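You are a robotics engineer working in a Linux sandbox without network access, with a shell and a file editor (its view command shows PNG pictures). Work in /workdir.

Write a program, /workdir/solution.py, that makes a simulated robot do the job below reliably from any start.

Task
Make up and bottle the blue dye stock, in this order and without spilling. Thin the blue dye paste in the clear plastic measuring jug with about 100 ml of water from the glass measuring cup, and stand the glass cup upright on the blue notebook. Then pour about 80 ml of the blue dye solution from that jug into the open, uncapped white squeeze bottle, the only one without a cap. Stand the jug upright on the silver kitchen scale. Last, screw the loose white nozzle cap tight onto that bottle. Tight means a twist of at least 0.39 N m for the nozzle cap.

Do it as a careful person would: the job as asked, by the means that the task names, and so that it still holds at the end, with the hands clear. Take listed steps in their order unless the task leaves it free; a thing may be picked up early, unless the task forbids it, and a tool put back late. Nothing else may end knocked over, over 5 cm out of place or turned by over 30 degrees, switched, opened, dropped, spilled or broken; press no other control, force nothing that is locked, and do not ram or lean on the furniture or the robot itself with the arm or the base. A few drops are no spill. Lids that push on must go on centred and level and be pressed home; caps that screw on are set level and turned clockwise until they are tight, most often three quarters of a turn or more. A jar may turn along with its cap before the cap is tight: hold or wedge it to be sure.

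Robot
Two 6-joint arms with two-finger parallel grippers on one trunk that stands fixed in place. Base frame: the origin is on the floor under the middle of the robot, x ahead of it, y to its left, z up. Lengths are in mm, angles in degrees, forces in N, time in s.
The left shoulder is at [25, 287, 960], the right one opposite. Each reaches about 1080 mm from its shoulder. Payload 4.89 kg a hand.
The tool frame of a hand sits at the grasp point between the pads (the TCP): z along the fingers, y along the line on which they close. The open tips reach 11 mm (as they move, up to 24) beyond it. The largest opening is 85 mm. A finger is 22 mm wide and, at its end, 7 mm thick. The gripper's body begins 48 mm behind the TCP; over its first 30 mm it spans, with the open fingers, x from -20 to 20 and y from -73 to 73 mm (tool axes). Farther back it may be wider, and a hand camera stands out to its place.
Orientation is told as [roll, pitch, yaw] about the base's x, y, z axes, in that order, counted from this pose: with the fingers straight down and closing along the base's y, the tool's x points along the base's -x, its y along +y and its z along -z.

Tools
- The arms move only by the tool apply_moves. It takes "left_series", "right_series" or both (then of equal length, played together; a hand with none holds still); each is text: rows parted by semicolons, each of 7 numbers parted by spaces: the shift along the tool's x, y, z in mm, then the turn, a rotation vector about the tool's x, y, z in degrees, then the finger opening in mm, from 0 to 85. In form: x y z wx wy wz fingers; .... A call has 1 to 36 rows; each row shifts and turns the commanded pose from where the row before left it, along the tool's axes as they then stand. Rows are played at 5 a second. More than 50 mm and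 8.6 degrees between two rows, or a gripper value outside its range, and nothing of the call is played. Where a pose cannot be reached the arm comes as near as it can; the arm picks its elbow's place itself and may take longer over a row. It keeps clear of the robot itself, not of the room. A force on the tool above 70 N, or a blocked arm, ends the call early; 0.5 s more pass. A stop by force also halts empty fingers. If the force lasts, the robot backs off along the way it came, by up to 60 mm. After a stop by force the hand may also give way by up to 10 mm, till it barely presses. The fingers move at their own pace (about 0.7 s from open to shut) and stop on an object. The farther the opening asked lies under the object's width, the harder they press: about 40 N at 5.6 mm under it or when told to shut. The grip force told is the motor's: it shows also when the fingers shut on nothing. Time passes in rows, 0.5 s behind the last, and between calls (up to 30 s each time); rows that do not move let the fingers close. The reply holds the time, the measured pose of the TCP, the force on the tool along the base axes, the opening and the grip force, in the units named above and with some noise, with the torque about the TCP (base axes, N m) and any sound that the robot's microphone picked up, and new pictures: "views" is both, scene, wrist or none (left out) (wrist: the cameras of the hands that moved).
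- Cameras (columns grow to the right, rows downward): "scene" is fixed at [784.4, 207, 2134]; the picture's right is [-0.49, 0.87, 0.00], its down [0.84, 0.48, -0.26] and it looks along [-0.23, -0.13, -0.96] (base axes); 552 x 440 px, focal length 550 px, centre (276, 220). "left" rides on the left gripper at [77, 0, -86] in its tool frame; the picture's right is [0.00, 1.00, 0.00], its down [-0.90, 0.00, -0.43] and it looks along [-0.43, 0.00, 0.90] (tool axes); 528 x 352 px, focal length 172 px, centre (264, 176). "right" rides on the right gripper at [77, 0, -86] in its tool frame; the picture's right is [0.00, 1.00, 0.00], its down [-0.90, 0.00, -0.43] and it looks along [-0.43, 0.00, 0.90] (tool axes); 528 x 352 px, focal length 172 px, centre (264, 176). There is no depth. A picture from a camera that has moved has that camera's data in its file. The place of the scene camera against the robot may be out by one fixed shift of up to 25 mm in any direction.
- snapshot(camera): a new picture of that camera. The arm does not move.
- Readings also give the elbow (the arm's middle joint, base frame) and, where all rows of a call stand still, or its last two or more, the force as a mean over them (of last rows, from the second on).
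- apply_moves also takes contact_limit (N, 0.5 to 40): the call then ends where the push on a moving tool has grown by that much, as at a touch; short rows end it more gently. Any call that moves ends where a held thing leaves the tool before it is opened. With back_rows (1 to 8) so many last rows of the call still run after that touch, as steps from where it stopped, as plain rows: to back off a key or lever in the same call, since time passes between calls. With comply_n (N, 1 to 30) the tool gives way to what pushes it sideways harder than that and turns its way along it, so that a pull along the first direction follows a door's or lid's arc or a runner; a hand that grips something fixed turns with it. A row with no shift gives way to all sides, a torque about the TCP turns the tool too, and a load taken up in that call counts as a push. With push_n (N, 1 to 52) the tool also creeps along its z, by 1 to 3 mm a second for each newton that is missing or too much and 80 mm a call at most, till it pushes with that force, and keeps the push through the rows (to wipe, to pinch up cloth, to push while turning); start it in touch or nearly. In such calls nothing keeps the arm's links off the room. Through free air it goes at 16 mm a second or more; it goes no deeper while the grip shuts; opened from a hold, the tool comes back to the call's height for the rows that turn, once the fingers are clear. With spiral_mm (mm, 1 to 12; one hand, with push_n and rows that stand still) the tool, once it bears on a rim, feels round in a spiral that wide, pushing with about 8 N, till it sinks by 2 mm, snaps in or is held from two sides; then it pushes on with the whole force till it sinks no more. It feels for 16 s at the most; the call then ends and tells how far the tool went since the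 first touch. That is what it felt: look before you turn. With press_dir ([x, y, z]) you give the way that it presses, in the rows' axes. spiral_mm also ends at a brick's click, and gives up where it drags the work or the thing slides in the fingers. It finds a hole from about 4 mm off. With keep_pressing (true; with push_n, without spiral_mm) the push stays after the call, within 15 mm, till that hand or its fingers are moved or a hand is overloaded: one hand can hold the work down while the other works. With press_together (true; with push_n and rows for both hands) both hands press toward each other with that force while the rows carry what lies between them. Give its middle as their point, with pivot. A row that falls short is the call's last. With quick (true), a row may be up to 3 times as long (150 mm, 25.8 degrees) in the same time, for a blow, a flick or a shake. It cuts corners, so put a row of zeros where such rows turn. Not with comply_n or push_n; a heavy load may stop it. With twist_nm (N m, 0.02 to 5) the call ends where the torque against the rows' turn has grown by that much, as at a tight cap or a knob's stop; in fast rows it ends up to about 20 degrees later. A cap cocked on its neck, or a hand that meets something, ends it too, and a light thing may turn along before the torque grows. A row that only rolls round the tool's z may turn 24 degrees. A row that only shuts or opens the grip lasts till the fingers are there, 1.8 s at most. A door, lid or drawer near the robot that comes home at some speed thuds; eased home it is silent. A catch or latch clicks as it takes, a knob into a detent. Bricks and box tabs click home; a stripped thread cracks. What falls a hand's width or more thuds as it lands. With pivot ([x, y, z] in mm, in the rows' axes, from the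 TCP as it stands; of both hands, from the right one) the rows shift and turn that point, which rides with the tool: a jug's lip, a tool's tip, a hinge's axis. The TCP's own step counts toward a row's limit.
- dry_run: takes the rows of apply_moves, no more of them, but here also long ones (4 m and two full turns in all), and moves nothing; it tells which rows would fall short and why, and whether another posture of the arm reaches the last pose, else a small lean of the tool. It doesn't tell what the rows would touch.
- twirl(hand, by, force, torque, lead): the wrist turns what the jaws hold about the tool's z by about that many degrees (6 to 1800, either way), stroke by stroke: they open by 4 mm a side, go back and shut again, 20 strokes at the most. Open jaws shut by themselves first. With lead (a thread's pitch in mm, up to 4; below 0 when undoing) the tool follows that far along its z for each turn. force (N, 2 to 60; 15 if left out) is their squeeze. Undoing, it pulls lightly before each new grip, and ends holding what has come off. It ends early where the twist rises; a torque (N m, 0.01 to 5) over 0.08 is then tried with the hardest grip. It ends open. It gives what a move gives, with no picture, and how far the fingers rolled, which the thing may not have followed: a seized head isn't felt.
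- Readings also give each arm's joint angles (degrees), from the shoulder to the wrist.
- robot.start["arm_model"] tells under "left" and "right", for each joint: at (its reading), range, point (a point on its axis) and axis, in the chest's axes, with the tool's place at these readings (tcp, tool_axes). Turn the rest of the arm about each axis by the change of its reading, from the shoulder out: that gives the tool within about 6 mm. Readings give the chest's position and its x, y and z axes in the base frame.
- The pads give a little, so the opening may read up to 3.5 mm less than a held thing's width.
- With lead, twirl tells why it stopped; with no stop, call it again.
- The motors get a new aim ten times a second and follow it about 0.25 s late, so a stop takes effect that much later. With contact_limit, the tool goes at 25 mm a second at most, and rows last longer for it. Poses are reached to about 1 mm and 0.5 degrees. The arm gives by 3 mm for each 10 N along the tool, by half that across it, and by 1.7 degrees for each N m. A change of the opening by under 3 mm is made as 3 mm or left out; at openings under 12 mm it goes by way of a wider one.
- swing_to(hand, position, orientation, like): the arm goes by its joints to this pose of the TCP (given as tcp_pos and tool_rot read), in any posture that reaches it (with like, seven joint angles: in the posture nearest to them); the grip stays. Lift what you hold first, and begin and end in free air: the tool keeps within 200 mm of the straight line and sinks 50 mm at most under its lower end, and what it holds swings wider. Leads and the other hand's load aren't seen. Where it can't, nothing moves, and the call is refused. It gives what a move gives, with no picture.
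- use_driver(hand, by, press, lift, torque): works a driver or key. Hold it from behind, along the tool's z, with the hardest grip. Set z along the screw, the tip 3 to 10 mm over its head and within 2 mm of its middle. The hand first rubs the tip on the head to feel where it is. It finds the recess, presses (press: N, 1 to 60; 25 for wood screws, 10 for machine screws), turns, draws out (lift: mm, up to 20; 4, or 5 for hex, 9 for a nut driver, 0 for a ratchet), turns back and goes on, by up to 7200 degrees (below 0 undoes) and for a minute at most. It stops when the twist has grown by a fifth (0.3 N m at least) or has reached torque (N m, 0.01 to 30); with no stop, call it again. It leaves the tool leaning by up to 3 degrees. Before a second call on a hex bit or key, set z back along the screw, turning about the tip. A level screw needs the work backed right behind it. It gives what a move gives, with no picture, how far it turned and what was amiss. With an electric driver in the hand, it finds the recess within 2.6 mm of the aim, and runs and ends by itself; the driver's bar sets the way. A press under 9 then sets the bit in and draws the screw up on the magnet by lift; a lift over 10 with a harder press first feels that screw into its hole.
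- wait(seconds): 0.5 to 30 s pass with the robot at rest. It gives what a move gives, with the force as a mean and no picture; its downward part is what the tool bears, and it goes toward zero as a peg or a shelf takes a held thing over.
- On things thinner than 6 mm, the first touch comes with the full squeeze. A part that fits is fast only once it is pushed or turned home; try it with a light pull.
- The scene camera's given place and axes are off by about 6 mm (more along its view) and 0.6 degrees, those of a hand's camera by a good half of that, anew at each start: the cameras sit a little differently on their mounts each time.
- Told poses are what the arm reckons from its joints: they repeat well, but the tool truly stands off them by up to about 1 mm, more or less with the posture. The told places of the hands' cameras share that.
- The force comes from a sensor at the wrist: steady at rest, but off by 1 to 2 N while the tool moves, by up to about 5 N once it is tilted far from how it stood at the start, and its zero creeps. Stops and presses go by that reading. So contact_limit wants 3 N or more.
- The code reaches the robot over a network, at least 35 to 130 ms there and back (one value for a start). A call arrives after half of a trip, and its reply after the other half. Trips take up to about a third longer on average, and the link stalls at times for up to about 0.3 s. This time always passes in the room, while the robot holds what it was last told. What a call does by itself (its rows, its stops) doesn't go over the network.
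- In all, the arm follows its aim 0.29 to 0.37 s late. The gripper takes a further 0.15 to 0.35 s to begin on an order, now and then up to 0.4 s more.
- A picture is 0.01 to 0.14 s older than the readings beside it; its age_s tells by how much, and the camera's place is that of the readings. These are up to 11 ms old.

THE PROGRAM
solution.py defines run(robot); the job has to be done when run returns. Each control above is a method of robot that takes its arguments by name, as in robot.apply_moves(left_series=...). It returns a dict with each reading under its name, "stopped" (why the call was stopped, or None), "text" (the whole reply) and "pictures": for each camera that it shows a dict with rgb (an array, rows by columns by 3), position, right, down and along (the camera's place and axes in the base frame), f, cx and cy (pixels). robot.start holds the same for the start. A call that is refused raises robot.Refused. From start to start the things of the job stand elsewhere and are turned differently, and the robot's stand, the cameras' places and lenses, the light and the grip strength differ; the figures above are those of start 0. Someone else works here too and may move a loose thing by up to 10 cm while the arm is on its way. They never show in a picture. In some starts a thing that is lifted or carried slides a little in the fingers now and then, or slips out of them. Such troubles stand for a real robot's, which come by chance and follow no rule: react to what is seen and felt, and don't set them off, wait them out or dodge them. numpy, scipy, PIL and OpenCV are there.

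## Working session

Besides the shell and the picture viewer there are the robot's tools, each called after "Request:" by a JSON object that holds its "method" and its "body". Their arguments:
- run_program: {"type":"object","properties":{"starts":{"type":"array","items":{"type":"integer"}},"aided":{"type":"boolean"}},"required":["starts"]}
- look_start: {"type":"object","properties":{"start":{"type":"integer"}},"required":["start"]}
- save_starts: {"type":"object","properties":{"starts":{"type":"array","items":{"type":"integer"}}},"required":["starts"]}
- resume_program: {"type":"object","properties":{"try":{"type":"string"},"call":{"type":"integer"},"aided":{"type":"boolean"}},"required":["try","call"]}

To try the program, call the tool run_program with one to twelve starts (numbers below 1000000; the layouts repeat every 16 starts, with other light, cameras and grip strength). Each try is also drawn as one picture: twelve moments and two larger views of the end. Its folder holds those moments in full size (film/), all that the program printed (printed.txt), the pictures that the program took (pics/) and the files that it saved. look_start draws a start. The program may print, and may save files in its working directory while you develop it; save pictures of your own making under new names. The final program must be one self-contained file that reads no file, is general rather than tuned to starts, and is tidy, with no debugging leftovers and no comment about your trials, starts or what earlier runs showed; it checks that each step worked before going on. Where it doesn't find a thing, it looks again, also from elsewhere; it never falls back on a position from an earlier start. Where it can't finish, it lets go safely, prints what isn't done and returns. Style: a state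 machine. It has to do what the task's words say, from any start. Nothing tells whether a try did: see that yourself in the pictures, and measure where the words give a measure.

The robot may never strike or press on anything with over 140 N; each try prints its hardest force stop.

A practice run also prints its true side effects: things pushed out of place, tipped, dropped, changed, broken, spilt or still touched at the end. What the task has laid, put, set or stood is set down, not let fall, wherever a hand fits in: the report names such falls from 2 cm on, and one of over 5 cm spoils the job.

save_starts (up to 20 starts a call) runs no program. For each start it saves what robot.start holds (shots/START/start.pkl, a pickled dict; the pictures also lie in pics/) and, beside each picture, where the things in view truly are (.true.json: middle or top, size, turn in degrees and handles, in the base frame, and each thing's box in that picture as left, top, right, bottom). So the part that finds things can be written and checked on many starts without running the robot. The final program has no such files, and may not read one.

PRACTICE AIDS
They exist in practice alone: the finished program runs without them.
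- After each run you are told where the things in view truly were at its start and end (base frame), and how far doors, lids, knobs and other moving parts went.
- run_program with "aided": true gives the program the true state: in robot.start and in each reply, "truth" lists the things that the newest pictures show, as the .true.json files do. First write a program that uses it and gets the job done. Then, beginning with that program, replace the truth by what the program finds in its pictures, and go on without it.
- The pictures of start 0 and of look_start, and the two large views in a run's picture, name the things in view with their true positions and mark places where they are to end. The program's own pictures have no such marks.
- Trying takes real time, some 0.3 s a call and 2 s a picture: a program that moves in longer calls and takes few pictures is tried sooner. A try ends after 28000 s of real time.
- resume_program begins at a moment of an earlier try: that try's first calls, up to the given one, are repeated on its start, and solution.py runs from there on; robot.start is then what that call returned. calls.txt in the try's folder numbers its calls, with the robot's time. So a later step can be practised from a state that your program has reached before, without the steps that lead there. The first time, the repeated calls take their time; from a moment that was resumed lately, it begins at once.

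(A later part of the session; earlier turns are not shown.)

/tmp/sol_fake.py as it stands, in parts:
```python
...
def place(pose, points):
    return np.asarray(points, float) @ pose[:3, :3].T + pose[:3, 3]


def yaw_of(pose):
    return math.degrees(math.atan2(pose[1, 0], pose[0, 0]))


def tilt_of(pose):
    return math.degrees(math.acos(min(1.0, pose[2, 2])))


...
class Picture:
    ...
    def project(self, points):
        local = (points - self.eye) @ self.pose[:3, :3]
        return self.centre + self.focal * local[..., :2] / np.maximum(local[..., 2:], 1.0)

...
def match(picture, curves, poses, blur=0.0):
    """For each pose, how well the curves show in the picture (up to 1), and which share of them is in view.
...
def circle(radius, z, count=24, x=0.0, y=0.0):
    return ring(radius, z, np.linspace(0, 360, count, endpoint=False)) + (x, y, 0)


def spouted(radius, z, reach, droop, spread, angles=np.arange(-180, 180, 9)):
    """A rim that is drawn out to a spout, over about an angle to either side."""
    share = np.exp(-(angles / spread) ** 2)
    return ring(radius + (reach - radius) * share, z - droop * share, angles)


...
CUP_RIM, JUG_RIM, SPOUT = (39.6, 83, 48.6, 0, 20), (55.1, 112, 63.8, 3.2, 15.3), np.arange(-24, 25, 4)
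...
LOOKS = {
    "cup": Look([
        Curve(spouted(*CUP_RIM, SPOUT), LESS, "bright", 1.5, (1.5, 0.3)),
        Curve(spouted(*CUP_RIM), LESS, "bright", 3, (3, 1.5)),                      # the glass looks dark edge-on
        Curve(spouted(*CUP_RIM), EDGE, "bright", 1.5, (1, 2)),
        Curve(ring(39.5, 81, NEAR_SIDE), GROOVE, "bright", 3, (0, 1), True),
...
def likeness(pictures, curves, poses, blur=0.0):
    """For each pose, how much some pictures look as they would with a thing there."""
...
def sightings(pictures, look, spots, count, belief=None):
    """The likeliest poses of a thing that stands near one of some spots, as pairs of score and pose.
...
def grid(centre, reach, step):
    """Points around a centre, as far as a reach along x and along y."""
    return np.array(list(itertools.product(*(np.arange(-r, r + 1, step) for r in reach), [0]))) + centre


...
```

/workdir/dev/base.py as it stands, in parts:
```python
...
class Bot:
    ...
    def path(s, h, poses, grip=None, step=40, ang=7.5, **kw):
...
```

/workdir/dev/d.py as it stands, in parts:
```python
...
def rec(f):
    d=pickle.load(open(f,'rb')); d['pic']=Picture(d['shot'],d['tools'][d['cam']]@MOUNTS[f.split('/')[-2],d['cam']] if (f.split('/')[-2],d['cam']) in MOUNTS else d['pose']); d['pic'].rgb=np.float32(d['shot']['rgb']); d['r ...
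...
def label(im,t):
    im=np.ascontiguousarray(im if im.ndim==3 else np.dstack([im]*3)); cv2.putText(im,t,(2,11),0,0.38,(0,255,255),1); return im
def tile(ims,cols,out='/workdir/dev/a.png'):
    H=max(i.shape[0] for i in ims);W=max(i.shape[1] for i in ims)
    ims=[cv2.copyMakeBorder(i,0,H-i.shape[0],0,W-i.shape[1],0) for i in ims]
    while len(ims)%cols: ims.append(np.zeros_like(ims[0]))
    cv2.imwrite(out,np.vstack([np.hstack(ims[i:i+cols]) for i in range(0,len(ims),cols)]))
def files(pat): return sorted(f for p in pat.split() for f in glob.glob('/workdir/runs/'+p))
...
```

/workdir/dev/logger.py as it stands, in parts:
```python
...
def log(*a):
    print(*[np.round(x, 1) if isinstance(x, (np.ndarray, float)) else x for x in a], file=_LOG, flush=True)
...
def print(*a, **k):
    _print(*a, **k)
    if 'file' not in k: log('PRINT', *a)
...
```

View /workdir/dev/a.png

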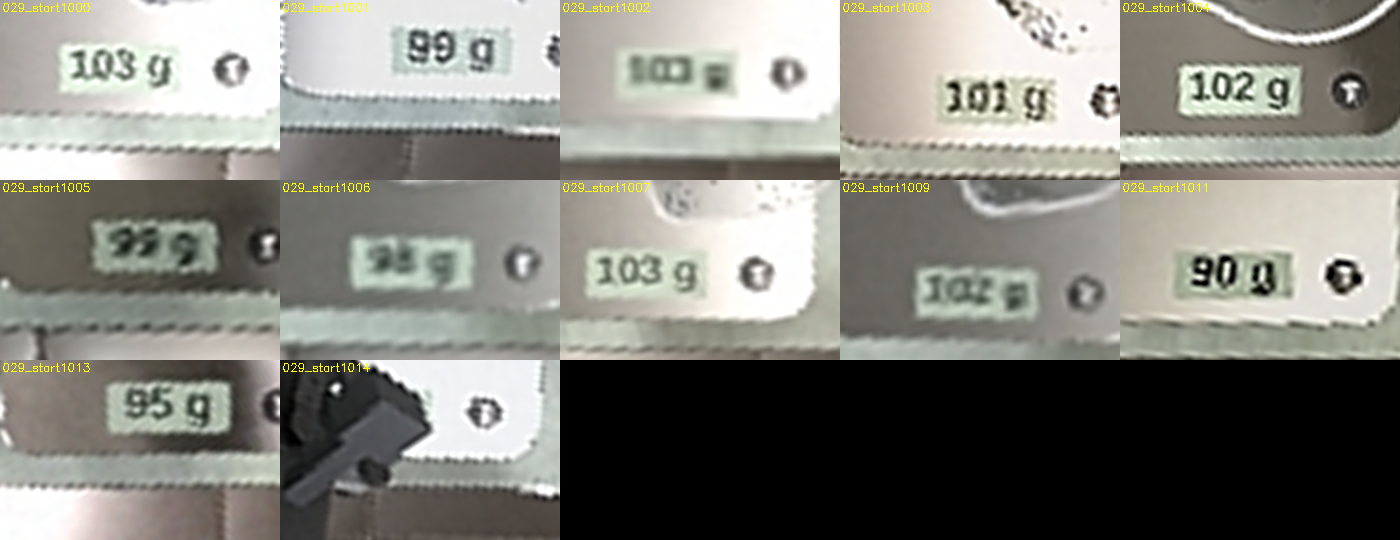

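```bash
cd /workdir; ls runs/029_start1003 | head -150 | tr '\n' ' '; cat runs/029_start1003/log.txt | grep -n "see" | head -60
```

```text
001_left_survey-survey-overview-view.pkl 002_left_survey-survey-overview-view.pkl 003_left_survey-survey-overview-view.pkl 004_right_survey-survey-overview-view.pkl 005_right_survey-survey-overview-view.pkl 006_right_survey-survey-overview-view.pkl 007_left_fetch-inspect-spot-view.pkl 008_left_fetch-take-confirm-spot-view.pkl 009_left_fetch-take-regauge.pkl 010_right_pour-inspect-spot-view.pkl 011_right_pour-confirm-spot-view.pkl 012_right_pour.pkl 013_right_pour-confirm-spot-view.pkl 014_right_pour.pkl 015_left_pour-regauge.pkl 016_left_pour-regauge.pkl 017_right_pour.pkl 018_left_pour-regauge.pkl 019_right_pour.pkl 020_left_pour-regauge.pkl 021_right_pour.pkl 022_left_pour-regauge.pkl 023_right_pour.pkl 024_left_pour-regauge.pkl 025_right_pour.pkl 026_left_pour-regauge.pkl 027_right_pour.pkl 028_left_pour-regauge.pkl 029_right_pour.pkl 030_left_pour-regauge.pkl 031_right_pour.pkl 032_left_pour-regauge.pkl 033_right_pour.pkl 034_left_stand-regauge.pkl 035_left_stand-scout-view.pkl 036_left_stand-scout-confirm-spot-view.pkl 037_left_stand-set_down-regauge.pkl 038_left_stand-set_down-regauge.pkl 039_left_stand-inspect-spot-view.pkl 040_right_fetch-inspect-spot-view.pkl 041_right_fetch-take-confirm-spot-view.pkl 042_right_fetch-take-regauge.pkl 043_left_pour-inspect-spot-view.pkl 044_left_pour-inspect-spot-view.pkl 045_right_survey-empty_hands-put_back-set_down-regauge.pkl 046_right_survey-empty_hands-put_back-set_down-regauge.pkl 047_left_survey-survey-overview-view.pkl 048_left_survey-survey-overview-view.pkl 049_left_survey-survey-overview-view.pkl 050_right_survey-survey-overview-view.pkl 051_right_survey-survey-overview-view.pkl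 052_right_survey-survey-overview-view.pkl 053_right_fetch-inspect-spot-view.pkl 054_right_fetch-take-confirm-spot-view.pkl 055_right_fetch-take-regauge.pkl 056_left_pour-inspect-spot-view.pkl 057_left_pour-inspect-spot-view.pkl 058_right_recover-empty_hands-put_back-set_down-regauge.pkl 059_right_recover-empty_hands-put_back-set_down-regauge.pkl 060_right_fetch-inspect-spot-view.pkl 061_right_fetch-take-confirm-spot-view.pkl 062_right_fetch-take-regauge.pkl 063_left_pour-inspect-spot-view.pkl 064_left_pour-inspect-spot-view.pkl 065_left_pour-inspect-spot-view.pkl 066_right_recover-empty_hands-put_back-set_down-regauge.pkl 067_right_recover-empty_hands-put_back-set_down-regauge.pkl 068_right_fetch-inspect-spot-view.pkl 069_right_fetch-take-confirm-spot-view.pkl 070_right_fetch-take-regauge.pkl 071_left_pour-inspect-spot-view.pkl 072_left_pour-inspect-spot-view.pkl 073_right_survey-empty_hands-put_back-set_down-regauge.pkl 074_right_survey-empty_hands-put_back-set_down-regauge.pkl 075_left_survey-survey-overview-view.pkl 076_left_survey-survey-overview-view.pkl 077_left_survey-survey-overview-view.pkl 078_right_survey-survey-overview-view.pkl 079_right_survey-survey-overview-view.pkl 080_right_survey-survey-overview-view.pkl 081_right_fetch-inspect-spot-view.pkl 082_right_fetch-take-confirm-spot-view.pkl 083_right_fetch-take-regauge.pkl 084_left_pour-inspect-spot-view.pkl 085_left_pour-confirm-spot-view.pkl 086_left_pour.pkl 087_left_pour-confirm-spot-view.pkl 088_left_pour.pkl 089_right_pour-regauge.pkl 090_right_pour-regauge.pkl 091_left_pour.pkl 092_right_pour-regauge.pkl 093_left_pour.pkl 094_right_pour-regauge.pkl 095_left_pour.pkl 096_right_pour-regauge.pkl 097_left_pour.pkl 098_right_pour-regauge.pkl 099_left_pour.pkl 100_right_pour-regauge.pkl 101_left_pour.pkl 102_right_pour-regauge.pkl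 103_left_pour.pkl 104_right_stand-regauge.pkl 105_right_stand-scout-view.pkl 106_right_stand-scout-confirm-spot-view.pkl 107_right_stand-set_down-regauge.pkl 108_right_stand-set_down-regauge.pkl 109_right_stand-inspect-spot-view.pkl 110_left_fetch-inspect-spot-view.pkl 111_left_fetch-take-confirm-spot-view.pkl 112_left_fetch-take-regauge.pkl 113_right_seat_cap-inspect-spot-view.pkl 114_right_seat_cap-hold_bottle-confirm-spot-view.pkl 115_left_seat_cap-inspect-spot-view.pkl 116_left_seat_cap-regauge.pkl 117_left_seat_cap-regauge.pkl 118_left_seat_cap-regauge.pkl 119_left_seat_cap-regauge.pkl calls.txt film film.png log.txt pics printed.txt scale.pkl solution.py state_000_survey.pk state_014_fetch.pk state_023_pour.pk state_075_stand.pk state_091_fetch.pk state_103_pour.pk state_109_survey.pk state_134_fetch.pk state_143_pour.pk state_147_pour.pk state_161_fetch.pk state_172_pour.pk state_176_pour.pk state_180_pour.pk state_194_fetch.pk state_204_pour.pk state_210_survey.pk state_235_fetch.pk state_246_pour.pk state_290_stand.pk state_308_fetch.pk state_320_seat_cap.pk state_363_finish.pk 2:  see 6 survey notebook  1.00 0.54 0.49 0.47 err  stale
3:  see 6 survey scale  0.70 0.35 0.33 0.33 err  stale
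4:  see 6 survey jug  0.64 0.20 0.20 0.18 err  stale
5:  see 6 survey cup  0.49 0.30 0.30 0.28 err  stale
6:  see 6 survey bottle  0.57 0.27 0.27 0.27 err  stale
7:  see 6 survey cap  0.48 0.27 0.25 0.24 err  stale
9:  see 7 fetch/inspect cup  0.77 0.74 err  stale
11:  see 8 fetch/take/confirm cup  0.57 0.16 err  stale
15:  see 10 pour/inspect jug  0.73 0.21 err  stale
16:  see 11 pour/confirm jug  0.72 0.69 err  stale
17:  see 13 pour/confirm jug  0.73 0.67 err  stale
20:  pour jug tilt 30.0 seen 1.2 poured 0.0 stock 160.0
21:  pour jug tilt 38.0 seen 4.9 poured 4.4 stock 173.1
22:  pour jug tilt 44.0 seen 32.1 poured 29.7 stock 150.2
23:  pour jug tilt 49.2 seen 51.3 poured 51.5 stock 127.2
25:  pour jug tilt 53.7 seen 66.9 poured 70.5 stock 104.6
26:  pour jug tilt 57.8 seen 84.1 poured 86.2 stock 84.3
27:  pour jug tilt 59.8 seen 93.6 poured 94.7 stock 74.6
28:  pour jug tilt 60.6 seen 93.6 poured 96.1 stock 70.9
30:  pour jug tilt 61.3 seen 99.0 poured 99.2 stock 67.8
33:  see 36 stand/scout/confirm notebook  0.88 0.42 err  stale
36:  see 39 stand/inspect cup  0.50 0.48 err  stale
38:  see 40 fetch/inspect jug  0.67 0.18 err  stale
40:  see 41 fetch/take/confirm jug  0.72 0.26 err  stale
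43:  see 43 pour/inspect bottle NONE 0.19 0.08 err  stale
44:  see 44 pour/inspect bottle NONE 0.23 0.12 err  stale
49:  see 52 survey bottle  0.57 0.26 0.24 0.22 err  stale
51:  see 53 fetch/inspect jug  0.65 0.24 err  stale
53:  see 54 fetch/take/confirm jug  0.70 0.20 err  stale
57:  see 56 pour/inspect bottle  0.37 0.10 err  stale
61:  see 57 pour/inspect bottle  0.33 0.17 err  stale
66:  see 60 fetch/inspect jug  0.63 0.21 err  stale
68:  see 61 fetch/take/confirm jug  0.73 0.14 err  stale
72:  see 63 pour/inspect bottle  0.45 0.22 err  stale
76:  see 64 pour/inspect bottle  0.34 0.19 err  stale
80:  see 65 pour/inspect bottle  0.35 0.18 err  stale
85:  see 68 fetch/inspect jug  0.73 0.17 err  stale
87:  see 69 fetch/take/confirm jug  0.76 0.20 err  stale
91:  see 71 pour/inspect bottle NONE 0.23 0.13 err  stale
92:  see 72 pour/inspect bottle NONE 0.30 0.18 err  stale
97:  see 80 survey bottle  0.63 0.29 0.29 0.28 err  stale
99:  see 81 fetch/inspect jug  0.74 0.22 err  stale
101:  see 82 fetch/take/confirm jug  0.77 0.16 err  stale
104:  see 84 pour/inspect bottle  0.31 0.14 err  stale
105:  see 85 pour/confirm bottle  0.58 0.38 err  stale
106:  see 87 pour/confirm bottle  0.52 0.32 err  stale
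108:  pour bottle tilt 56.0 seen 0.0 poured 0.0 stock 124.2
109:  pour bottle tilt 59.1 seen 0.0 poured 0.0 stock 122.5
110:  pour bottle tilt 61.3 seen 25.1 poured 24.1 stock 100.9
111:  pour bottle tilt 63.6 seen 38.3 poured 41.0 stock 79.0
112:  pour bottle tilt 66.2 seen 62.8 poured 62.7 stock 57.3
113:  pour bottle tilt 67.8 seen 73.2 poured 74.1 stock 45.1
114:  pour bottle tilt 68.5 seen 79.8 poured 79.3 stock 40.7
116:  see 106 stand/scout/confirm scale  0.48 0.18 err  stale
118:  see 109 stand/inspect jug  0.63 0.33 err  stale
120:  see 110 fetch/inspect cap  0.40 0.13 err  stale
122:  see 111 fetch/take/confirm cap  0.59 0.24 err  stale
126:  see 113 seat_cap/inspect bottle  0.63 0.12 err  stale
127:  see 114 seat_cap/hold_bottle/confirm bottle  0.53 0.37 err  stale
129:  see 115 seat_cap/inspect bottle  0.71 0.29 err  stale
```

```bash
cd /workdir; export OMP_NUM_THREADS=1 OPENBLAS_NUM_THREADS=1; cat > dev/t1.py <<'E'
import sys; sys.path.insert(0,'/workdir/dev')
from d import *
R='029_start1003'
B=rec(files(R+'/116*')[0])['things']['bottle']; print(B[:3,3])
ims=[]
for n in (43,44,56,57,63,64,65,71,72,84,113,115):
    d=rec(files(R+f'/{n:03d}*')[0]); p=d['pic']
    nxt=rec(files(R+f'/{n+1:03d}*')[0])['things'].get('bottle')
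    print(n,d['cam'],'eye',p.eye,'belief',d['things']['bottle'][:3,3],'next',None if nxt is None else nxt[:3,3], 'score at true %.2f'%likeness([p],LOOKS['bottle'].curves,B[None])[0])
    uv=p.project(place(B,(0,0,150))); u,v=int(uv[0]),int(uv[1])
    im=cv2.copyMakeBorder(np.ascontiguousarray(d['shot']['rgb'][:,:,::-1]),80,80,80,80,0)[v+20:v+140,u+20:u+140]
    ims.append(label(cv2.resize(im,None,fx=2.5,fy=2.5,interpolation=cv2.INTER_CUBIC),str(n)))
tile(ims,4)
E
python3 dev/t1.py
```

```text
[761.6  65.1 900. ]
43 left eye [ 758.8   71.7 1187.4] belief [762.4  67.1 900. ] next [762.4  67.1 900. ] score at true 0.06
44 left eye [ 756.8   70.4 1335.8] belief [762.4  67.1 900. ] next None score at true 0.19
56 left eye [ 761.7   75.7 1189.5] belief [763.3  67.6 900. ] next [762.7  68.1 900. ] score at true 0.20
57 left eye [ 756.1   70.9 1189.2] belief [762.7  68.1 900. ] next [762.1  67.6 900. ] score at true 0.26
63 left eye [ 762.2   73.6 1188. ] belief [762.1  67.6 900. ] next [762.9  67.9 900. ] score at true 0.29
64 left eye [ 760.7   71.7 1186. ] belief [762.9  67.9 900. ] next [762.5  66.4 900. ] score at true 0.29
65 left eye [ 758.3   70.  1185.7] belief [762.5  66.4 900. ] next [762.4  66.  900. ] score at true 0.34
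71 left eye [ 756.2   67.4 1188.6] belief [762.4  66.  900. ] next [762.4  66.  900. ] score at true 0.17
72 left eye [ 760.2   70.4 1296.5] belief [762.4  66.  900. ] next None score at true 0.23
84 left eye [ 755.7   67.  1189.3] belief [763.2  67.7 900. ] next [760.4  66.6 900. ] score at true 0.22
113 right eye [ 764.2   65.6 1185.8] belief [760.4  66.6 900. ] next [761.7  66.8 900. ] score at true 0.61
115 left eye [ 760.6   60.  1188.1] belief [761.6  66.7 900. ] next [761.6  65.1 900. ] score at true 0.71
```

View /workdir/dev/a.png

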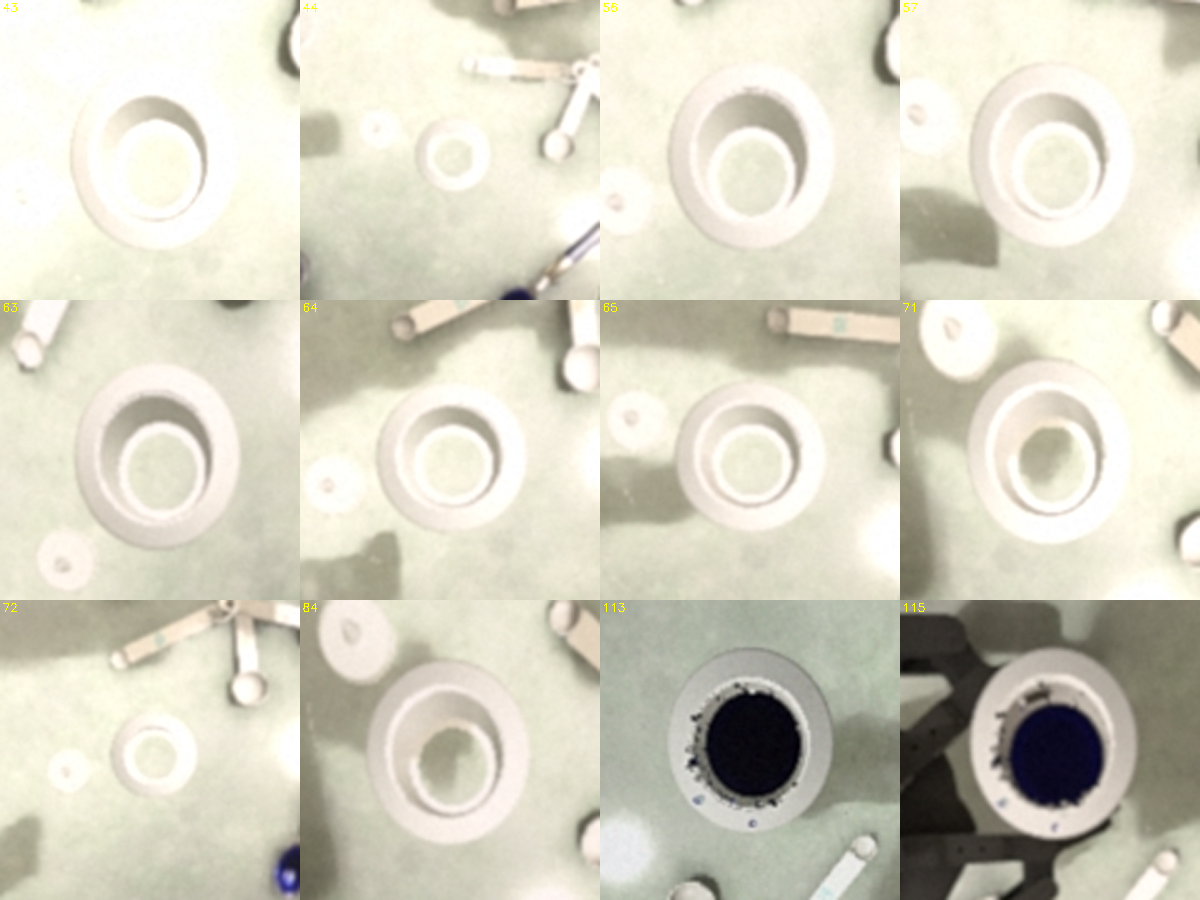

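```bash
cd /workdir; export OMP_NUM_THREADS=1 OPENBLAS_NUM_THREADS=1; grep -n "take\|grip\|gauge" runs/029_start1003/log.txt | head -40; cat > dev/t2.py <<'E'
import sys; sys.path.insert(0,'/workdir/dev')
from d import *
R='029_start1003'
ims=[]
for n in (42,45,55,58,62,66,70,83):
    d=rec(files(R+f'/{n:03d}*')[0]); p=d['pic']
    nx=rec(files(R+f'/{n+1:03d}*')[0]); l=nx['loads']['right'] or d['loads']['right']
    im=np.ascontiguousarray(d['shot']['rgb'][:,:,::-1]).copy()
    T=d['tools']['right']@inv(l[1])
    for u,v in p.project(place(T,spouted(*JUG_RIM))): cv2.circle(im,(int(u),int(v)),1,(0,0,255),-1)
    print(n,l[1][:3,3],tilt_of(T))
    ims.append(label(im[:,90:440],str(n)))
tile(ims,4)
E
python3 dev/t2.py; for s in runs/029*; do echo $s $(grep -c "gauge.*jug" $s/log.txt) $(grep "take.*jug" $s/log.txt | tr '\n' ' '); done
```

```text
10:  take left cup [8]
11:  see 8 fetch/take/confirm cup  0.57 0.16 err  stale
12:  grip (78.5, 37.4) (85.1, 0.0)
13:  gauge 9 cup 0.43 [-1.   0.1  1.6  1.  -0.3 -0.4]
19:  gauge 15 cup 0.45 [ 3.3 -0.5 -2.7  0.2  1.6  0. ]
24:  gauge 24 cup 0.47 [-1.   0.5 -0.1 -0.1 -1.1  0.1]
29:  gauge 32 cup 0.39 [ 0.  0.  0. -0.  0. -0.]
32:  gauge 34 cup 0.36 [ 0.  0.  0. -0.  0. -0.]
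34:  gauge 37 cup 0.52 [-0.1 -1.4  1.1  0.3  0.9 -0.2]
39:  take right jug [0]
40:  see 41 fetch/take/confirm jug  0.72 0.26 err  stale
41:  grip (85.1, 0.0) (22.4, 38.7)
52:  take right jug [0]
53:  see 54 fetch/take/confirm jug  0.70 0.20 err  stale
54:  grip (85.1, 0.1) (22.4, 40.5)
55:  gauge 55 jug 0.77 [-1.2  0.1 -7.8  0.4  9.  -0.1]
67:  take right jug [0]
68:  see 61 fetch/take/confirm jug  0.73 0.14 err  stale
69:  grip (85.1, 0.0) (22.4, 39.8)
70:  gauge 62 jug 0.71 [ -3.1  -0.3 -19.6   0.8  10.9   0.7]
86:  take right jug [0]
87:  see 69 fetch/take/confirm jug  0.76 0.20 err  stale
88:  grip (85.1, 0.0) (22.4, 40.1)
89:  gauge 70 jug 0.78 [-0.8  0.4 -1.1  0.2 -0.  -0.1]
100:  take right jug [0]
101:  see 82 fetch/take/confirm jug  0.77 0.16 err  stale
102:  grip (85.1, 0.1) (22.4, 39.9)
121:  take left cap [28]
122:  see 111 fetch/take/confirm cap  0.59 0.24 err  stale
123:  grip (37.6, 39.5) (85.1, 0.1)
124:  gauge 112 cap 0.57 [-0.  0.  0. -0.  0. -0.]
128:  grip (37.6, 39.9) (50.5, 30.4)
130:  gauge 116 cap 0.70 [-0.  0.  0. -0.  0. -0.]
131:  gauge 117 cap 0.72 [-0.  0.  0. -0.  0. -0.]
132:  gauge 118 cap 0.75 [-0.  0.  0. -0.  0. -0.]
134:  gauge 119 cap 0.75 [-0.  0.  0. -0.  0. -0.]
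137:  grip (58.4, 0.0) (50.5, 30.4)
139:  grip (56.8, 0.0) (50.5, 30.7)
141:  grip (58.4, 0.1) (50.5, 30.7)
143:  grip (57.1, 0.1) (50.5, 30.6)
42 [-67.   0. 100.] 0.31593264311597347
45 [-67.   0. 100.] 0.14072630558551433
55 [-69.3  -0.1 107.5] 8.980698122314138
58 [-69.3  -0.1 107.5] 0.216001867322037
62 [-72.8   0.3 119. ] 11.147153874911202
66 [-72.8   0.3 119. ] 0.2613918933228695
70 [-68.   -0.4 101. ] 0.4041912781634888
83 [-67.   0. 100.] 0.10000000000748885
runs/029_start1000 1 take right jug [0] see 41 fetch/take/confirm jug 0.69 0.19 err stale
runs/029_start1001 4 take right jug [0] see 50 fetch/take/confirm jug 0.67 0.19 err stale
runs/029_start1002 1 take right jug [0] see 41 fetch/take/confirm jug 0.72 0.29 err stale
runs/029_start1003 3 take right jug [0] see 41 fetch/take/confirm jug 0.72 0.26 err stale take right jug [0] see 54 fetch/take/confirm jug 0.70 0.20 err stale take right jug [0] see 61 fetch/take/confirm jug 0.73 0.14 err stale take right jug [0] see 69 fetch/take/confirm jug 0.76 0.20 err stale take right jug [0] see 82 fetch/take/confirm jug 0.77 0.16 err stale
runs/029_start1004 3 take right jug [6] see 42 fetch/take/confirm jug 0.67 0.12 err stale
runs/029_start1005 2 take right jug [6] see 41 fetch/take/confirm jug 0.67 0.16 err stale
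runs/029_start1006 3 take right jug [0] see 44 fetch/take/confirm jug 0.70 0.18 err stale
runs/029_start1007 3 take right jug [0] see 41 fetch/take/confirm jug 0.68 0.23 err stale
runs/029_start1009 2 take right jug [0] see 43 fetch/take/confirm jug 0.72 0.17 err stale
runs/029_start1011 1 take right jug [6] see 38 fetch/take/confirm jug 0.69 0.25 err stale take right jug [1] see 40 fetch/take/confirm jug 0.74 0.21 err stale
runs/029_start1013 5 take right jug [6] see 45 fetch/take/confirm jug 0.69 0.14 err stale
runs/029_start1014 4 take right jug [7] see 60 fetch/take/confirm jug 0.71 0.23 err stale
```

View /workdir/dev/a.png

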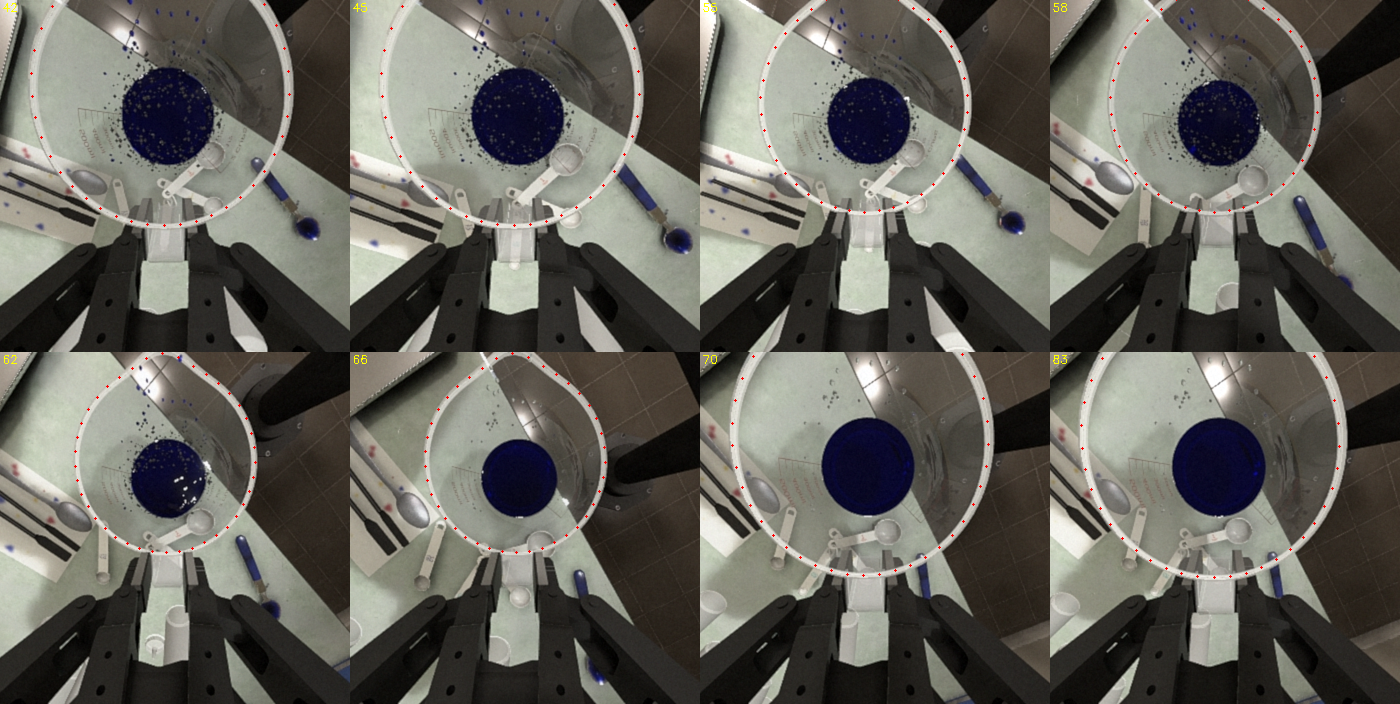

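```bash
cd /workdir; export OMP_NUM_THREADS=1 OPENBLAS_NUM_THREADS=1; grep -n "see\|PRINT\|take\|base" runs/029_start1014/log.txt | sed -n 7,40p; grep -n "see\|PRINT\|take" runs/029_start1011/log.txt | sed -n 14,24p; ls runs/029_start1014 | sed -n 10,34p | tr '\n' ' '
```

```text
9:  see 7 fetch/inspect cup  0.77 0.74 err  stale
10:  take left cup [2]
11:  see 8 fetch/take/confirm cup  0.56 0.44 err  stale
15:  see 10 pour/inspect jug  0.74 0.25 err  stale
16:  see 11 pour/confirm jug  0.72 0.15 err  stale
17:  see 13 pour/confirm jug  0.71 0.17 err  stale
18:PRINT pour: the jug is not where it was seen
21:  see 14 pour/inspect jug  0.75 0.24 err  stale
22:  see 15 pour/confirm jug  0.73 0.25 err  stale
23:  see 17 pour/confirm jug  0.66 0.12 err  stale
24:PRINT pour: the jug is not where it was seen
27:  see 18 pour/inspect jug  0.76 0.21 err  stale
28:  see 19 pour/confirm jug  0.70 0.21 err  stale
29:  see 21 pour/confirm jug  0.64 0.17 err  stale
30:PRINT pour: the jug is not where it was seen
36:  see 24 fetch/inspect cup  0.78 0.49 err  stale
37:  take left cup [4]
38:  see 25 fetch/take/confirm cup  0.43 0.26 err  stale
42:  see 27 pour/inspect jug  0.81 0.22 err  stale
43:  see 28 pour/confirm jug NONE 0.37 0.25 err  stale
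44:PRINT pour: the jug is not where it was seen
47:  see 29 pour/inspect jug  0.80 0.20 err  stale
48:  see 30 pour/confirm jug  0.47 0.14 err  stale
49:  see 32 pour/confirm jug  0.52 0.41 err  stale
50:  base 23.7
52:  pour jug tilt 30.0 seen 0.0 poured 0.0 stock 160.0
54:  pour jug tilt 36.3 seen 1.2 poured 0.0 stock 160.0
55:  pour jug tilt 42.5 seen 3.6 poured 3.9 stock 156.1
56:  pour jug tilt 47.9 seen 25.7 poured 25.7 stock 133.1
57:  pour jug tilt 52.6 seen 51.0 poured 49.7 stock 110.3
58:  pour jug tilt 56.9 seen 74.4 poured 72.7 stock 88.5
59:  pour jug tilt 60.9 seen 86.3 poured 89.1 stock 69.7
60:  pour jug tilt 62.6 seen 93.0 poured 95.6 stock 62.1
61:  pour jug tilt 63.4 seen 105.2 poured 101.1 stock 58.9
21:  pour jug tilt 38.0 seen 4.9 poured 4.4 stock 173.1
22:  pour jug tilt 44.0 seen 26.1 poured 26.2 stock 150.2
24:  pour jug tilt 48.6 seen 50.5 poured 49.0 stock 129.7
25:  pour jug tilt 53.2 seen -37.1 poured 71.6 stock 107.0
26:  pour jug tilt 53.2 seen 72.9 poured 71.6 stock 107.0
27:  pour jug tilt 57.1 seen 94.5 poured 92.5 stock 87.4
28:  pour jug tilt 58.2 seen 98.7 poured 97.8 stock 82.0
31:  see 33 stand/scout/confirm notebook  0.88 0.49 err  stale
34:  see 36 stand/inspect cup  0.64 0.64 err  stale
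36:  see 37 fetch/inspect jug  0.72 0.17 err  stale
37:  take right jug [6]
010_right_pour-inspect-spot-view.pkl 011_right_pour-confirm-spot-view.pkl 012_right_pour.pkl 013_right_pour-confirm-spot-view.pkl 014_right_pour-inspect-spot-view.pkl 015_right_pour-confirm-spot-view.pkl 016_right_pour.pkl 017_right_pour-confirm-spot-view.pkl 018_right_pour-inspect-spot-view.pkl 019_right_pour-confirm-spot-view.pkl 020_right_pour.pkl 021_right_pour-confirm-spot-view.pkl 022_left_recover-empty_hands-put_back-set_down-regauge.pkl 023_left_recover-empty_hands-put_back-set_down-regauge.pkl 024_left_fetch-inspect-spot-view.pkl 025_left_fetch-take-confirm-spot-view.pkl 026_left_fetch-take-regauge.pkl 027_right_pour-inspect-spot-view.pkl 028_right_pour-confirm-spot-view.pkl 029_right_pour-inspect-spot-view.pkl 030_right_pour-confirm-spot-view.pkl 031_right_pour.pkl 032_right_pour-confirm-spot-view.pkl 033_right_pour.pkl 034_left_pour-regauge.pkl 
```

```bash
cd /workdir; export OMP_NUM_THREADS=1 OPENBLAS_NUM_THREADS=1; sed -n 12,46p runs/029_start1014/log.txt | cut -c1-200; cat > dev/t3.py <<'E'
import sys; sys.path.insert(0,'/workdir/dev')
from d import *
R='029_start1014'
ims=[]
for n in (10,11,13,14,15,17,18,19,21,27,28,30):
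    d=rec(files(R+f'/{n:03d}*')[0]); p=d['pic']
    B=d['things']['jug']
    s,T=sightings([p],LOOKS['jug'],grid(B[:3,3],(40,40),3),2,B)[0]
    print(n,'eye',p.eye,'belief',B[:3,3],round(yaw_of(B)),'found',T[:3,3],round(yaw_of(T)),'%.2f'%s)
    im=np.ascontiguousarray(d['shot']['rgb'][:,:,::-1]).copy()
    for u,v in p.project(place(B,spouted(*JUG_RIM))): cv2.circle(im,(int(u),int(v)),0,(0,0,255),-1)
    u,v=np.int32(p.project(place(B,(0,0,70))))
    im=cv2.copyMakeBorder(im,90,90,90,90,0)[v:v+180,u:u+180]
    ims.append(label(cv2.resize(im,None,fx=1.8,fy=1.8,interpolation=cv2.INTER_CUBIC),str(n)))
tile(ims,4)
E
python3 dev/t3.py
```

```text
  grip (79.7, 42.5) (85.1, 0.1)
  gauge 9 cup 0.08 [ 0.  0.  0.  0.  0. -0.]
== pour call 24 t 86.8 cpu 40.0
  see 10 pour/inspect jug  0.74 0.25 err  stale
  see 11 pour/confirm jug  0.72 0.15 err  stale
  see 13 pour/confirm jug  0.71 0.17 err  stale
PRINT pour: the jug is not where it was seen
== recover call 34 t 107.4 cpu 44.1
== pour call 38 t 125.1 cpu 44.6
  see 14 pour/inspect jug  0.75 0.24 err  stale
  see 15 pour/confirm jug  0.73 0.25 err  stale
  see 17 pour/confirm jug  0.66 0.12 err  stale
PRINT pour: the jug is not where it was seen
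== recover call 47 t 146.3 cpu 49.3
== pour call 51 t 163.5 cpu 49.9
  see 18 pour/inspect jug  0.76 0.21 err  stale
  see 19 pour/confirm jug  0.70 0.21 err  stale
  see 21 pour/confirm jug  0.64 0.17 err  stale
PRINT pour: the jug is not where it was seen
== recover call 60 t 185.5 cpu 54.6
  gauge 22 cup 0.17 [ 0.  0.  0.  0.  0. -0.]
  gauge 23 cup 0.38 [ 2.3  0.4 -7.9 -0.1  8.9  0.5]
  call 68 recover/empty_hands/put_back/set_down/move/follow/play stopped in row 4 (left hand): the force on the tool changed by as much as was asked; the commanded pose now li [] [] [796.5 229.3 974.5
== fetch call 72 t 218.8 cpu 56.2
  see 24 fetch/inspect cup  0.78 0.49 err  stale
  take left cup [4]
  see 25 fetch/take/confirm cup  0.43 0.26 err  stale
  grip (78.4, 42.4) (85.1, 0.1)
  gauge 26 cup 0.45 [-1.3  0.4  1.5  0.3 -0.8 -0.2]
== pour call 81 t 237.6 cpu 58.0
  see 27 pour/inspect jug  0.81 0.22 err  stale
  see 28 pour/confirm jug NONE 0.37 0.25 err  stale
PRINT pour: the jug is not where it was seen
== recover call 86 t 250.3 cpu 62.2
== pour call 89 t 260.7 cpu 62.3
10 eye [ 647.3  -70.2 1142.1] belief [650.9 -70.7 900. ] -149 found [649.9 -69.5 900. ] -150 0.74
11 eye [ 732.6 -212.8 1088.8] belief [649.9 -69.5 900. ] -150 found [650.1 -70.6 900. ] -154 0.72
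13 eye [ 732.8 -212.7 1088.7] belief [649.5 -69.7 900. ] -150 found [642.8 -86.7 900. ] -149 0.71
14 eye [ 640.6  -87.2 1142.4] belief [642.8 -86.7 900. ] -149 found [642.9 -85.5 900. ] -147 0.75
15 eye [ 726.5 -229.3 1088.6] belief [642.9 -85.5 900. ] -147 found [643.4 -87.1 900. ] -151 0.73
17 eye [ 726.3 -229.  1088.8] belief [642.6 -85.7 900. ] -147 found [ 642.4 -122.5  900. ] -130 0.66
18 eye [ 641.8 -124.5 1139.5] belief [ 642.4 -122.5  900. ] -130 found [ 641.5 -121.   900. ] -123 0.76
19 eye [ 724.2 -265.4 1088.6] belief [ 641.5 -121.   900. ] -123 found [ 642.7 -123.3  900. ] -130 0.70
21 eye [ 724.2 -265.4 1088.8] belief [ 641.4 -121.1  900. ] -123 found [ 628.7 -128.9  900. ] -157 0.21
27 eye [ 642.4 -179.4 1141.3] belief [ 645.4 -178.6  900. ] -90 found [ 644.9 -178.4  900. ] -90 0.81
28 eye [ 439.5 -181.1 1120.5] belief [ 644.9 -178.4  900. ] -90 found [ 646.  -178.7  900. ] -89 0.37
30 eye [ 489.3 -121.9 1087.8] belief [ 645.2 -178.7  900. ] -90 found [ 644.4 -178.3  900. ] -88 0.47
```

View /workdir/dev/a.png

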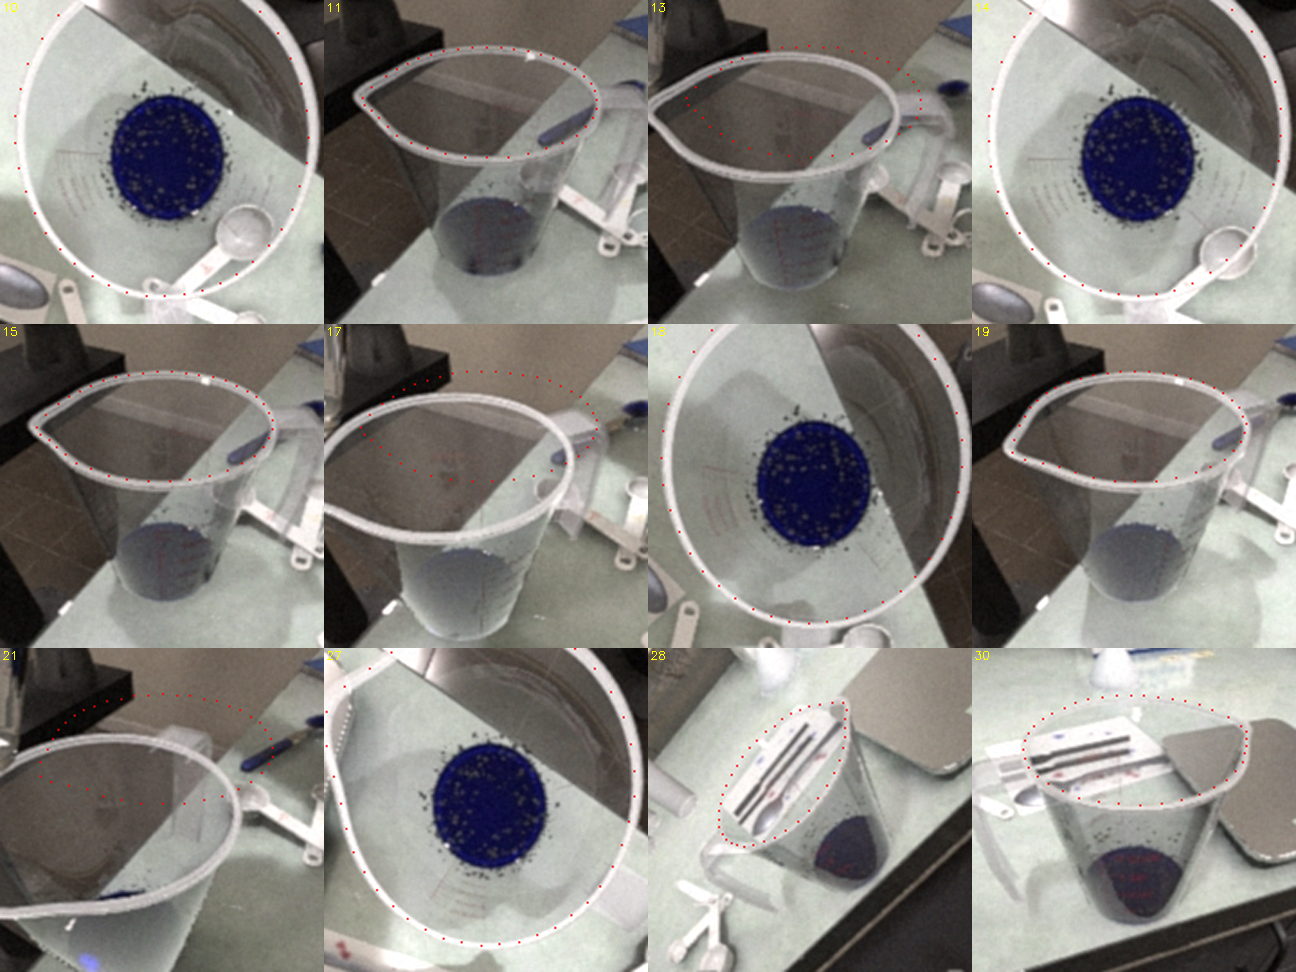

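```bash
cd /workdir; export OMP_NUM_THREADS=1 OPENBLAS_NUM_THREADS=1; cat > dev/t4.py <<'E'
import sys; sys.path.insert(0,'/workdir/dev')
from d import *
R='029_start1014'
ims=[]
for n in (8,9,22,23,26,13,17,21):
    d=rec(files(R+f'/{n:03d}*')[0]); p=d['pic']
    l=d['loads']['left']
    im=np.ascontiguousarray(d['shot']['rgb'][:,:,::-1]).copy()
    if l:
      T=d['tools']['left']@inv(l[1])
      for u,v in p.project(place(T,np.vstack([spouted(*CUP_RIM),circle(32,0)]))): cv2.circle(im,(int(u),int(v)),1,(0,0,255),-1)
      print(n,l[1][:3,3],yaw_of(l[1]),tilt_of(T),T[:3,3],d['openings'])
    ims.append(label(im[:,40:490],str(n)))
tile(ims,3)
E
python3 dev/t4.py; sed -n 20,36p runs/029_start1014/calls.txt | cut -c1-220
```

```text
9 [ 0.   0.  54.5] 144.0 0.31622762152108175 [794.5 228.9 967.3] {'left': 80.0, 'right': 85.0}
22 [ 0.   0.  54.5] 144.0 0.3162276215233868 [794.  229.3 937.7] {'left': 78.4, 'right': 85.0}
23 [ 0.   0.  54.5] 144.0 0.6324543760811571 [796.  229.1 921.6] {'left': 78.4, 'right': 85.0}
26 [ 0.   0.  54.5] 156.00000000000003 0.10000000000748885 [793.1 232.1 967.6] {'left': 78.1, 'right': 85.0}
13 [ 0.   0.  54.5] 144.0 19.157656415901144 [ 587.1 -143.8 1062. ] {'left': 78.7, 'right': 85.0}
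17 [ 0.   0.  54.5] 144.0 19.116161818656295 [ 580.4 -159.7 1061.8] {'left': 78.4, 'right': 85.0}
21 [ 0.   0.  54.5] 144.0 19.13638877502254 [ 578.4 -196.2 1061. ] {'left': 78.4, 'right': 85.0}
20 75.7 s apply_moves
21 78.3 s apply_moves
22 82.5 s apply_moves
23 82.6 s snapshot
24 86.8 s apply_moves
25 86.8 s snapshot
26 91.8 s apply_moves
27 94.3 s apply_moves
28 94.4 s snapshot
29 95.0 s snapshot
30 98.3 s apply_moves
31 102.2 s apply_moves
32 105.5 s apply_moves
33 105.6 s snapshot
34 107.4 s apply_moves
35 110.7 s apply_moves
36 118.7 s apply_moves
```

View /workdir/dev/a.png

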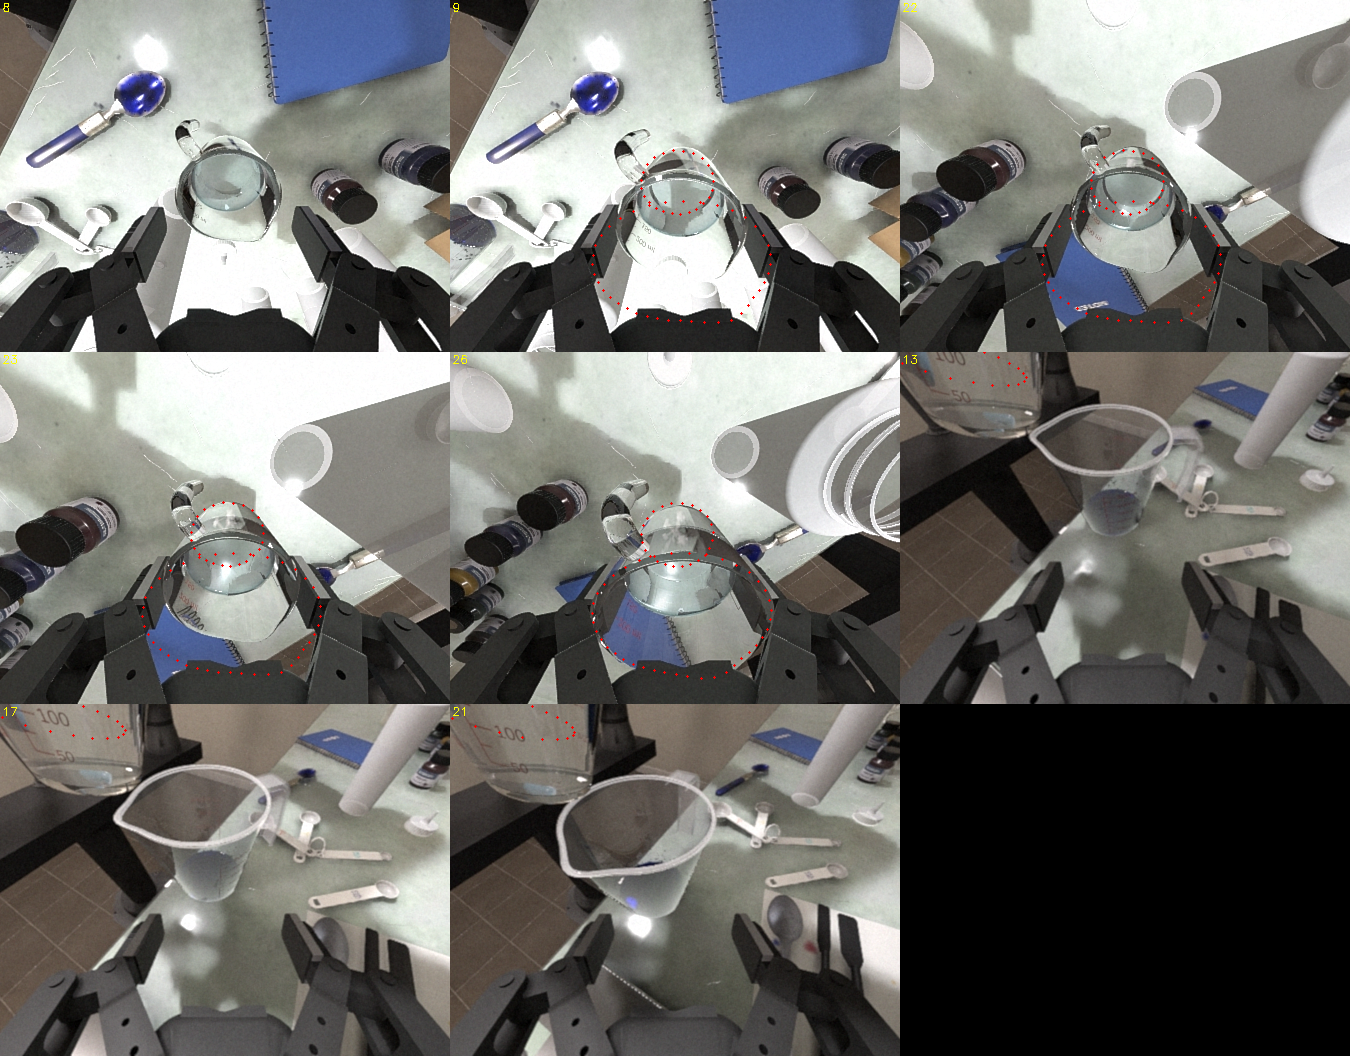

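```bash
cd /workdir; export OMP_NUM_THREADS=1 OPENBLAS_NUM_THREADS=1; cat > dev/t5.py <<'E'
import glob,re,os
import numpy as np
for d in sorted(glob.glob('/workdir/runs/0[12]*')):
    if not os.path.exists(d+'/log.txt') or int(d.split('/')[-1][:3])<17: continue
    out=[]
    for l in open(d+'/log.txt'):
        m=re.match(r'  gauge (\d+) (\w+) (\S+) \[(.*)\]',l)
        if m:
            v=np.array([float(x) for x in m[4].split()]); s=float(m[3])
            if np.linalg.norm(v[:3])>6 or s<0.28:
                f=glob.glob(d+f'/{int(m[1]):03d}_*'); st=f[0].split('_',4)[-1][:-12] if f else ''
                out.append(f"{m[1]}:{m[2]}:{st[-14:]}:{s}:{v[0]:.0f},{v[2]:.0f},{v[4]:.0f}")
        if 'slipped out' in l: out.append(l.strip()[6:])
    if out: print(d.split('/')[-1],' | '.join(out[:8]))
E
python3 dev/t5.py; ls runs | wc -l
```

```text
022_start66 42:cup:down:0.51:6,-4,11
022_start68 36:cup:down:0.53:6,-16,2
022_start69 40:cup:down:0.56:2,-9,4
022_start71 37:cup:down:0.54:3,-12,6
022_start75 fetch: the cup slipped out of the left hand | 16:cup:pour:0.47:5,-8,6 | 76:cap:cap:0.71:-2,10,5
022_start79 fetch: the cup slipped out of the left hand | 48:jug:pour:0.74:-3,-5,9
024_start80 fetch: the jug slipped out of the right hand | fetch: the jug slipped out of the right hand
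024_start84 55:jug:fetch-take:0.71:-9,-13,18 | 63:jug:fetch-take:0.6:-10,-15,16
024_start92 51:cup:down:0.54:2,-8,2 | fetch: the jug slipped out of the right hand | fetch: the jug slipped out of the right hand | pour: the jug slipped out of the right hand
026_start66 43:jug:test-take:0.73:-8,-13,17 | 49:jug:test-take:0.7:-8,-11,17 | 55:jug:test-take:0.67:-10,-11,20 | 58:jug:down:0.8:-10,7,6 | 61:jug:test-take:0.69:-4,-7,7 | 67:jug:test-take:0.72:-8,-13,18 | 78:jug:test:0.74:-3,-8,9 | 86:jug:test:0.73:-5,-5,13
026_start80 test: the jug slipped out of the right hand
026_start84 51:jug:down:0.7:-6,-5,13 | 55:jug:test-take:0.67:-11,-11,20 | 91:jug:test-take:0.67:-6,-11,10
026_start92 59:jug:test-take:0.68:-4,-5,15
027_start83 53:jug:test-take:0.84:-4,-11,-1
028_start108 67:jug:stand:0.54:3,-8,8
028_start96 fetch: the cup slipped out of the left hand
029_start1001 pour: the cup slipped out of the left hand
029_start1003 55:jug:fetch-take:0.77:-1,-8,9 | 62:jug:fetch-take:0.71:-3,-20,11
029_start1007 68:jug:down:0.73:-1,-12,9
029_start1009 77:cap:cap:0.63:-0,10,0
029_start1013 16:cup:pour:0.52:6,-4,5
029_start1014 9:cup:fetch-take:0.08:0,0,0 | 22:cup:_back-set_down:0.17:0,0,0 | 23:cup:_back-set_down:0.38:2,-8,9
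99
```

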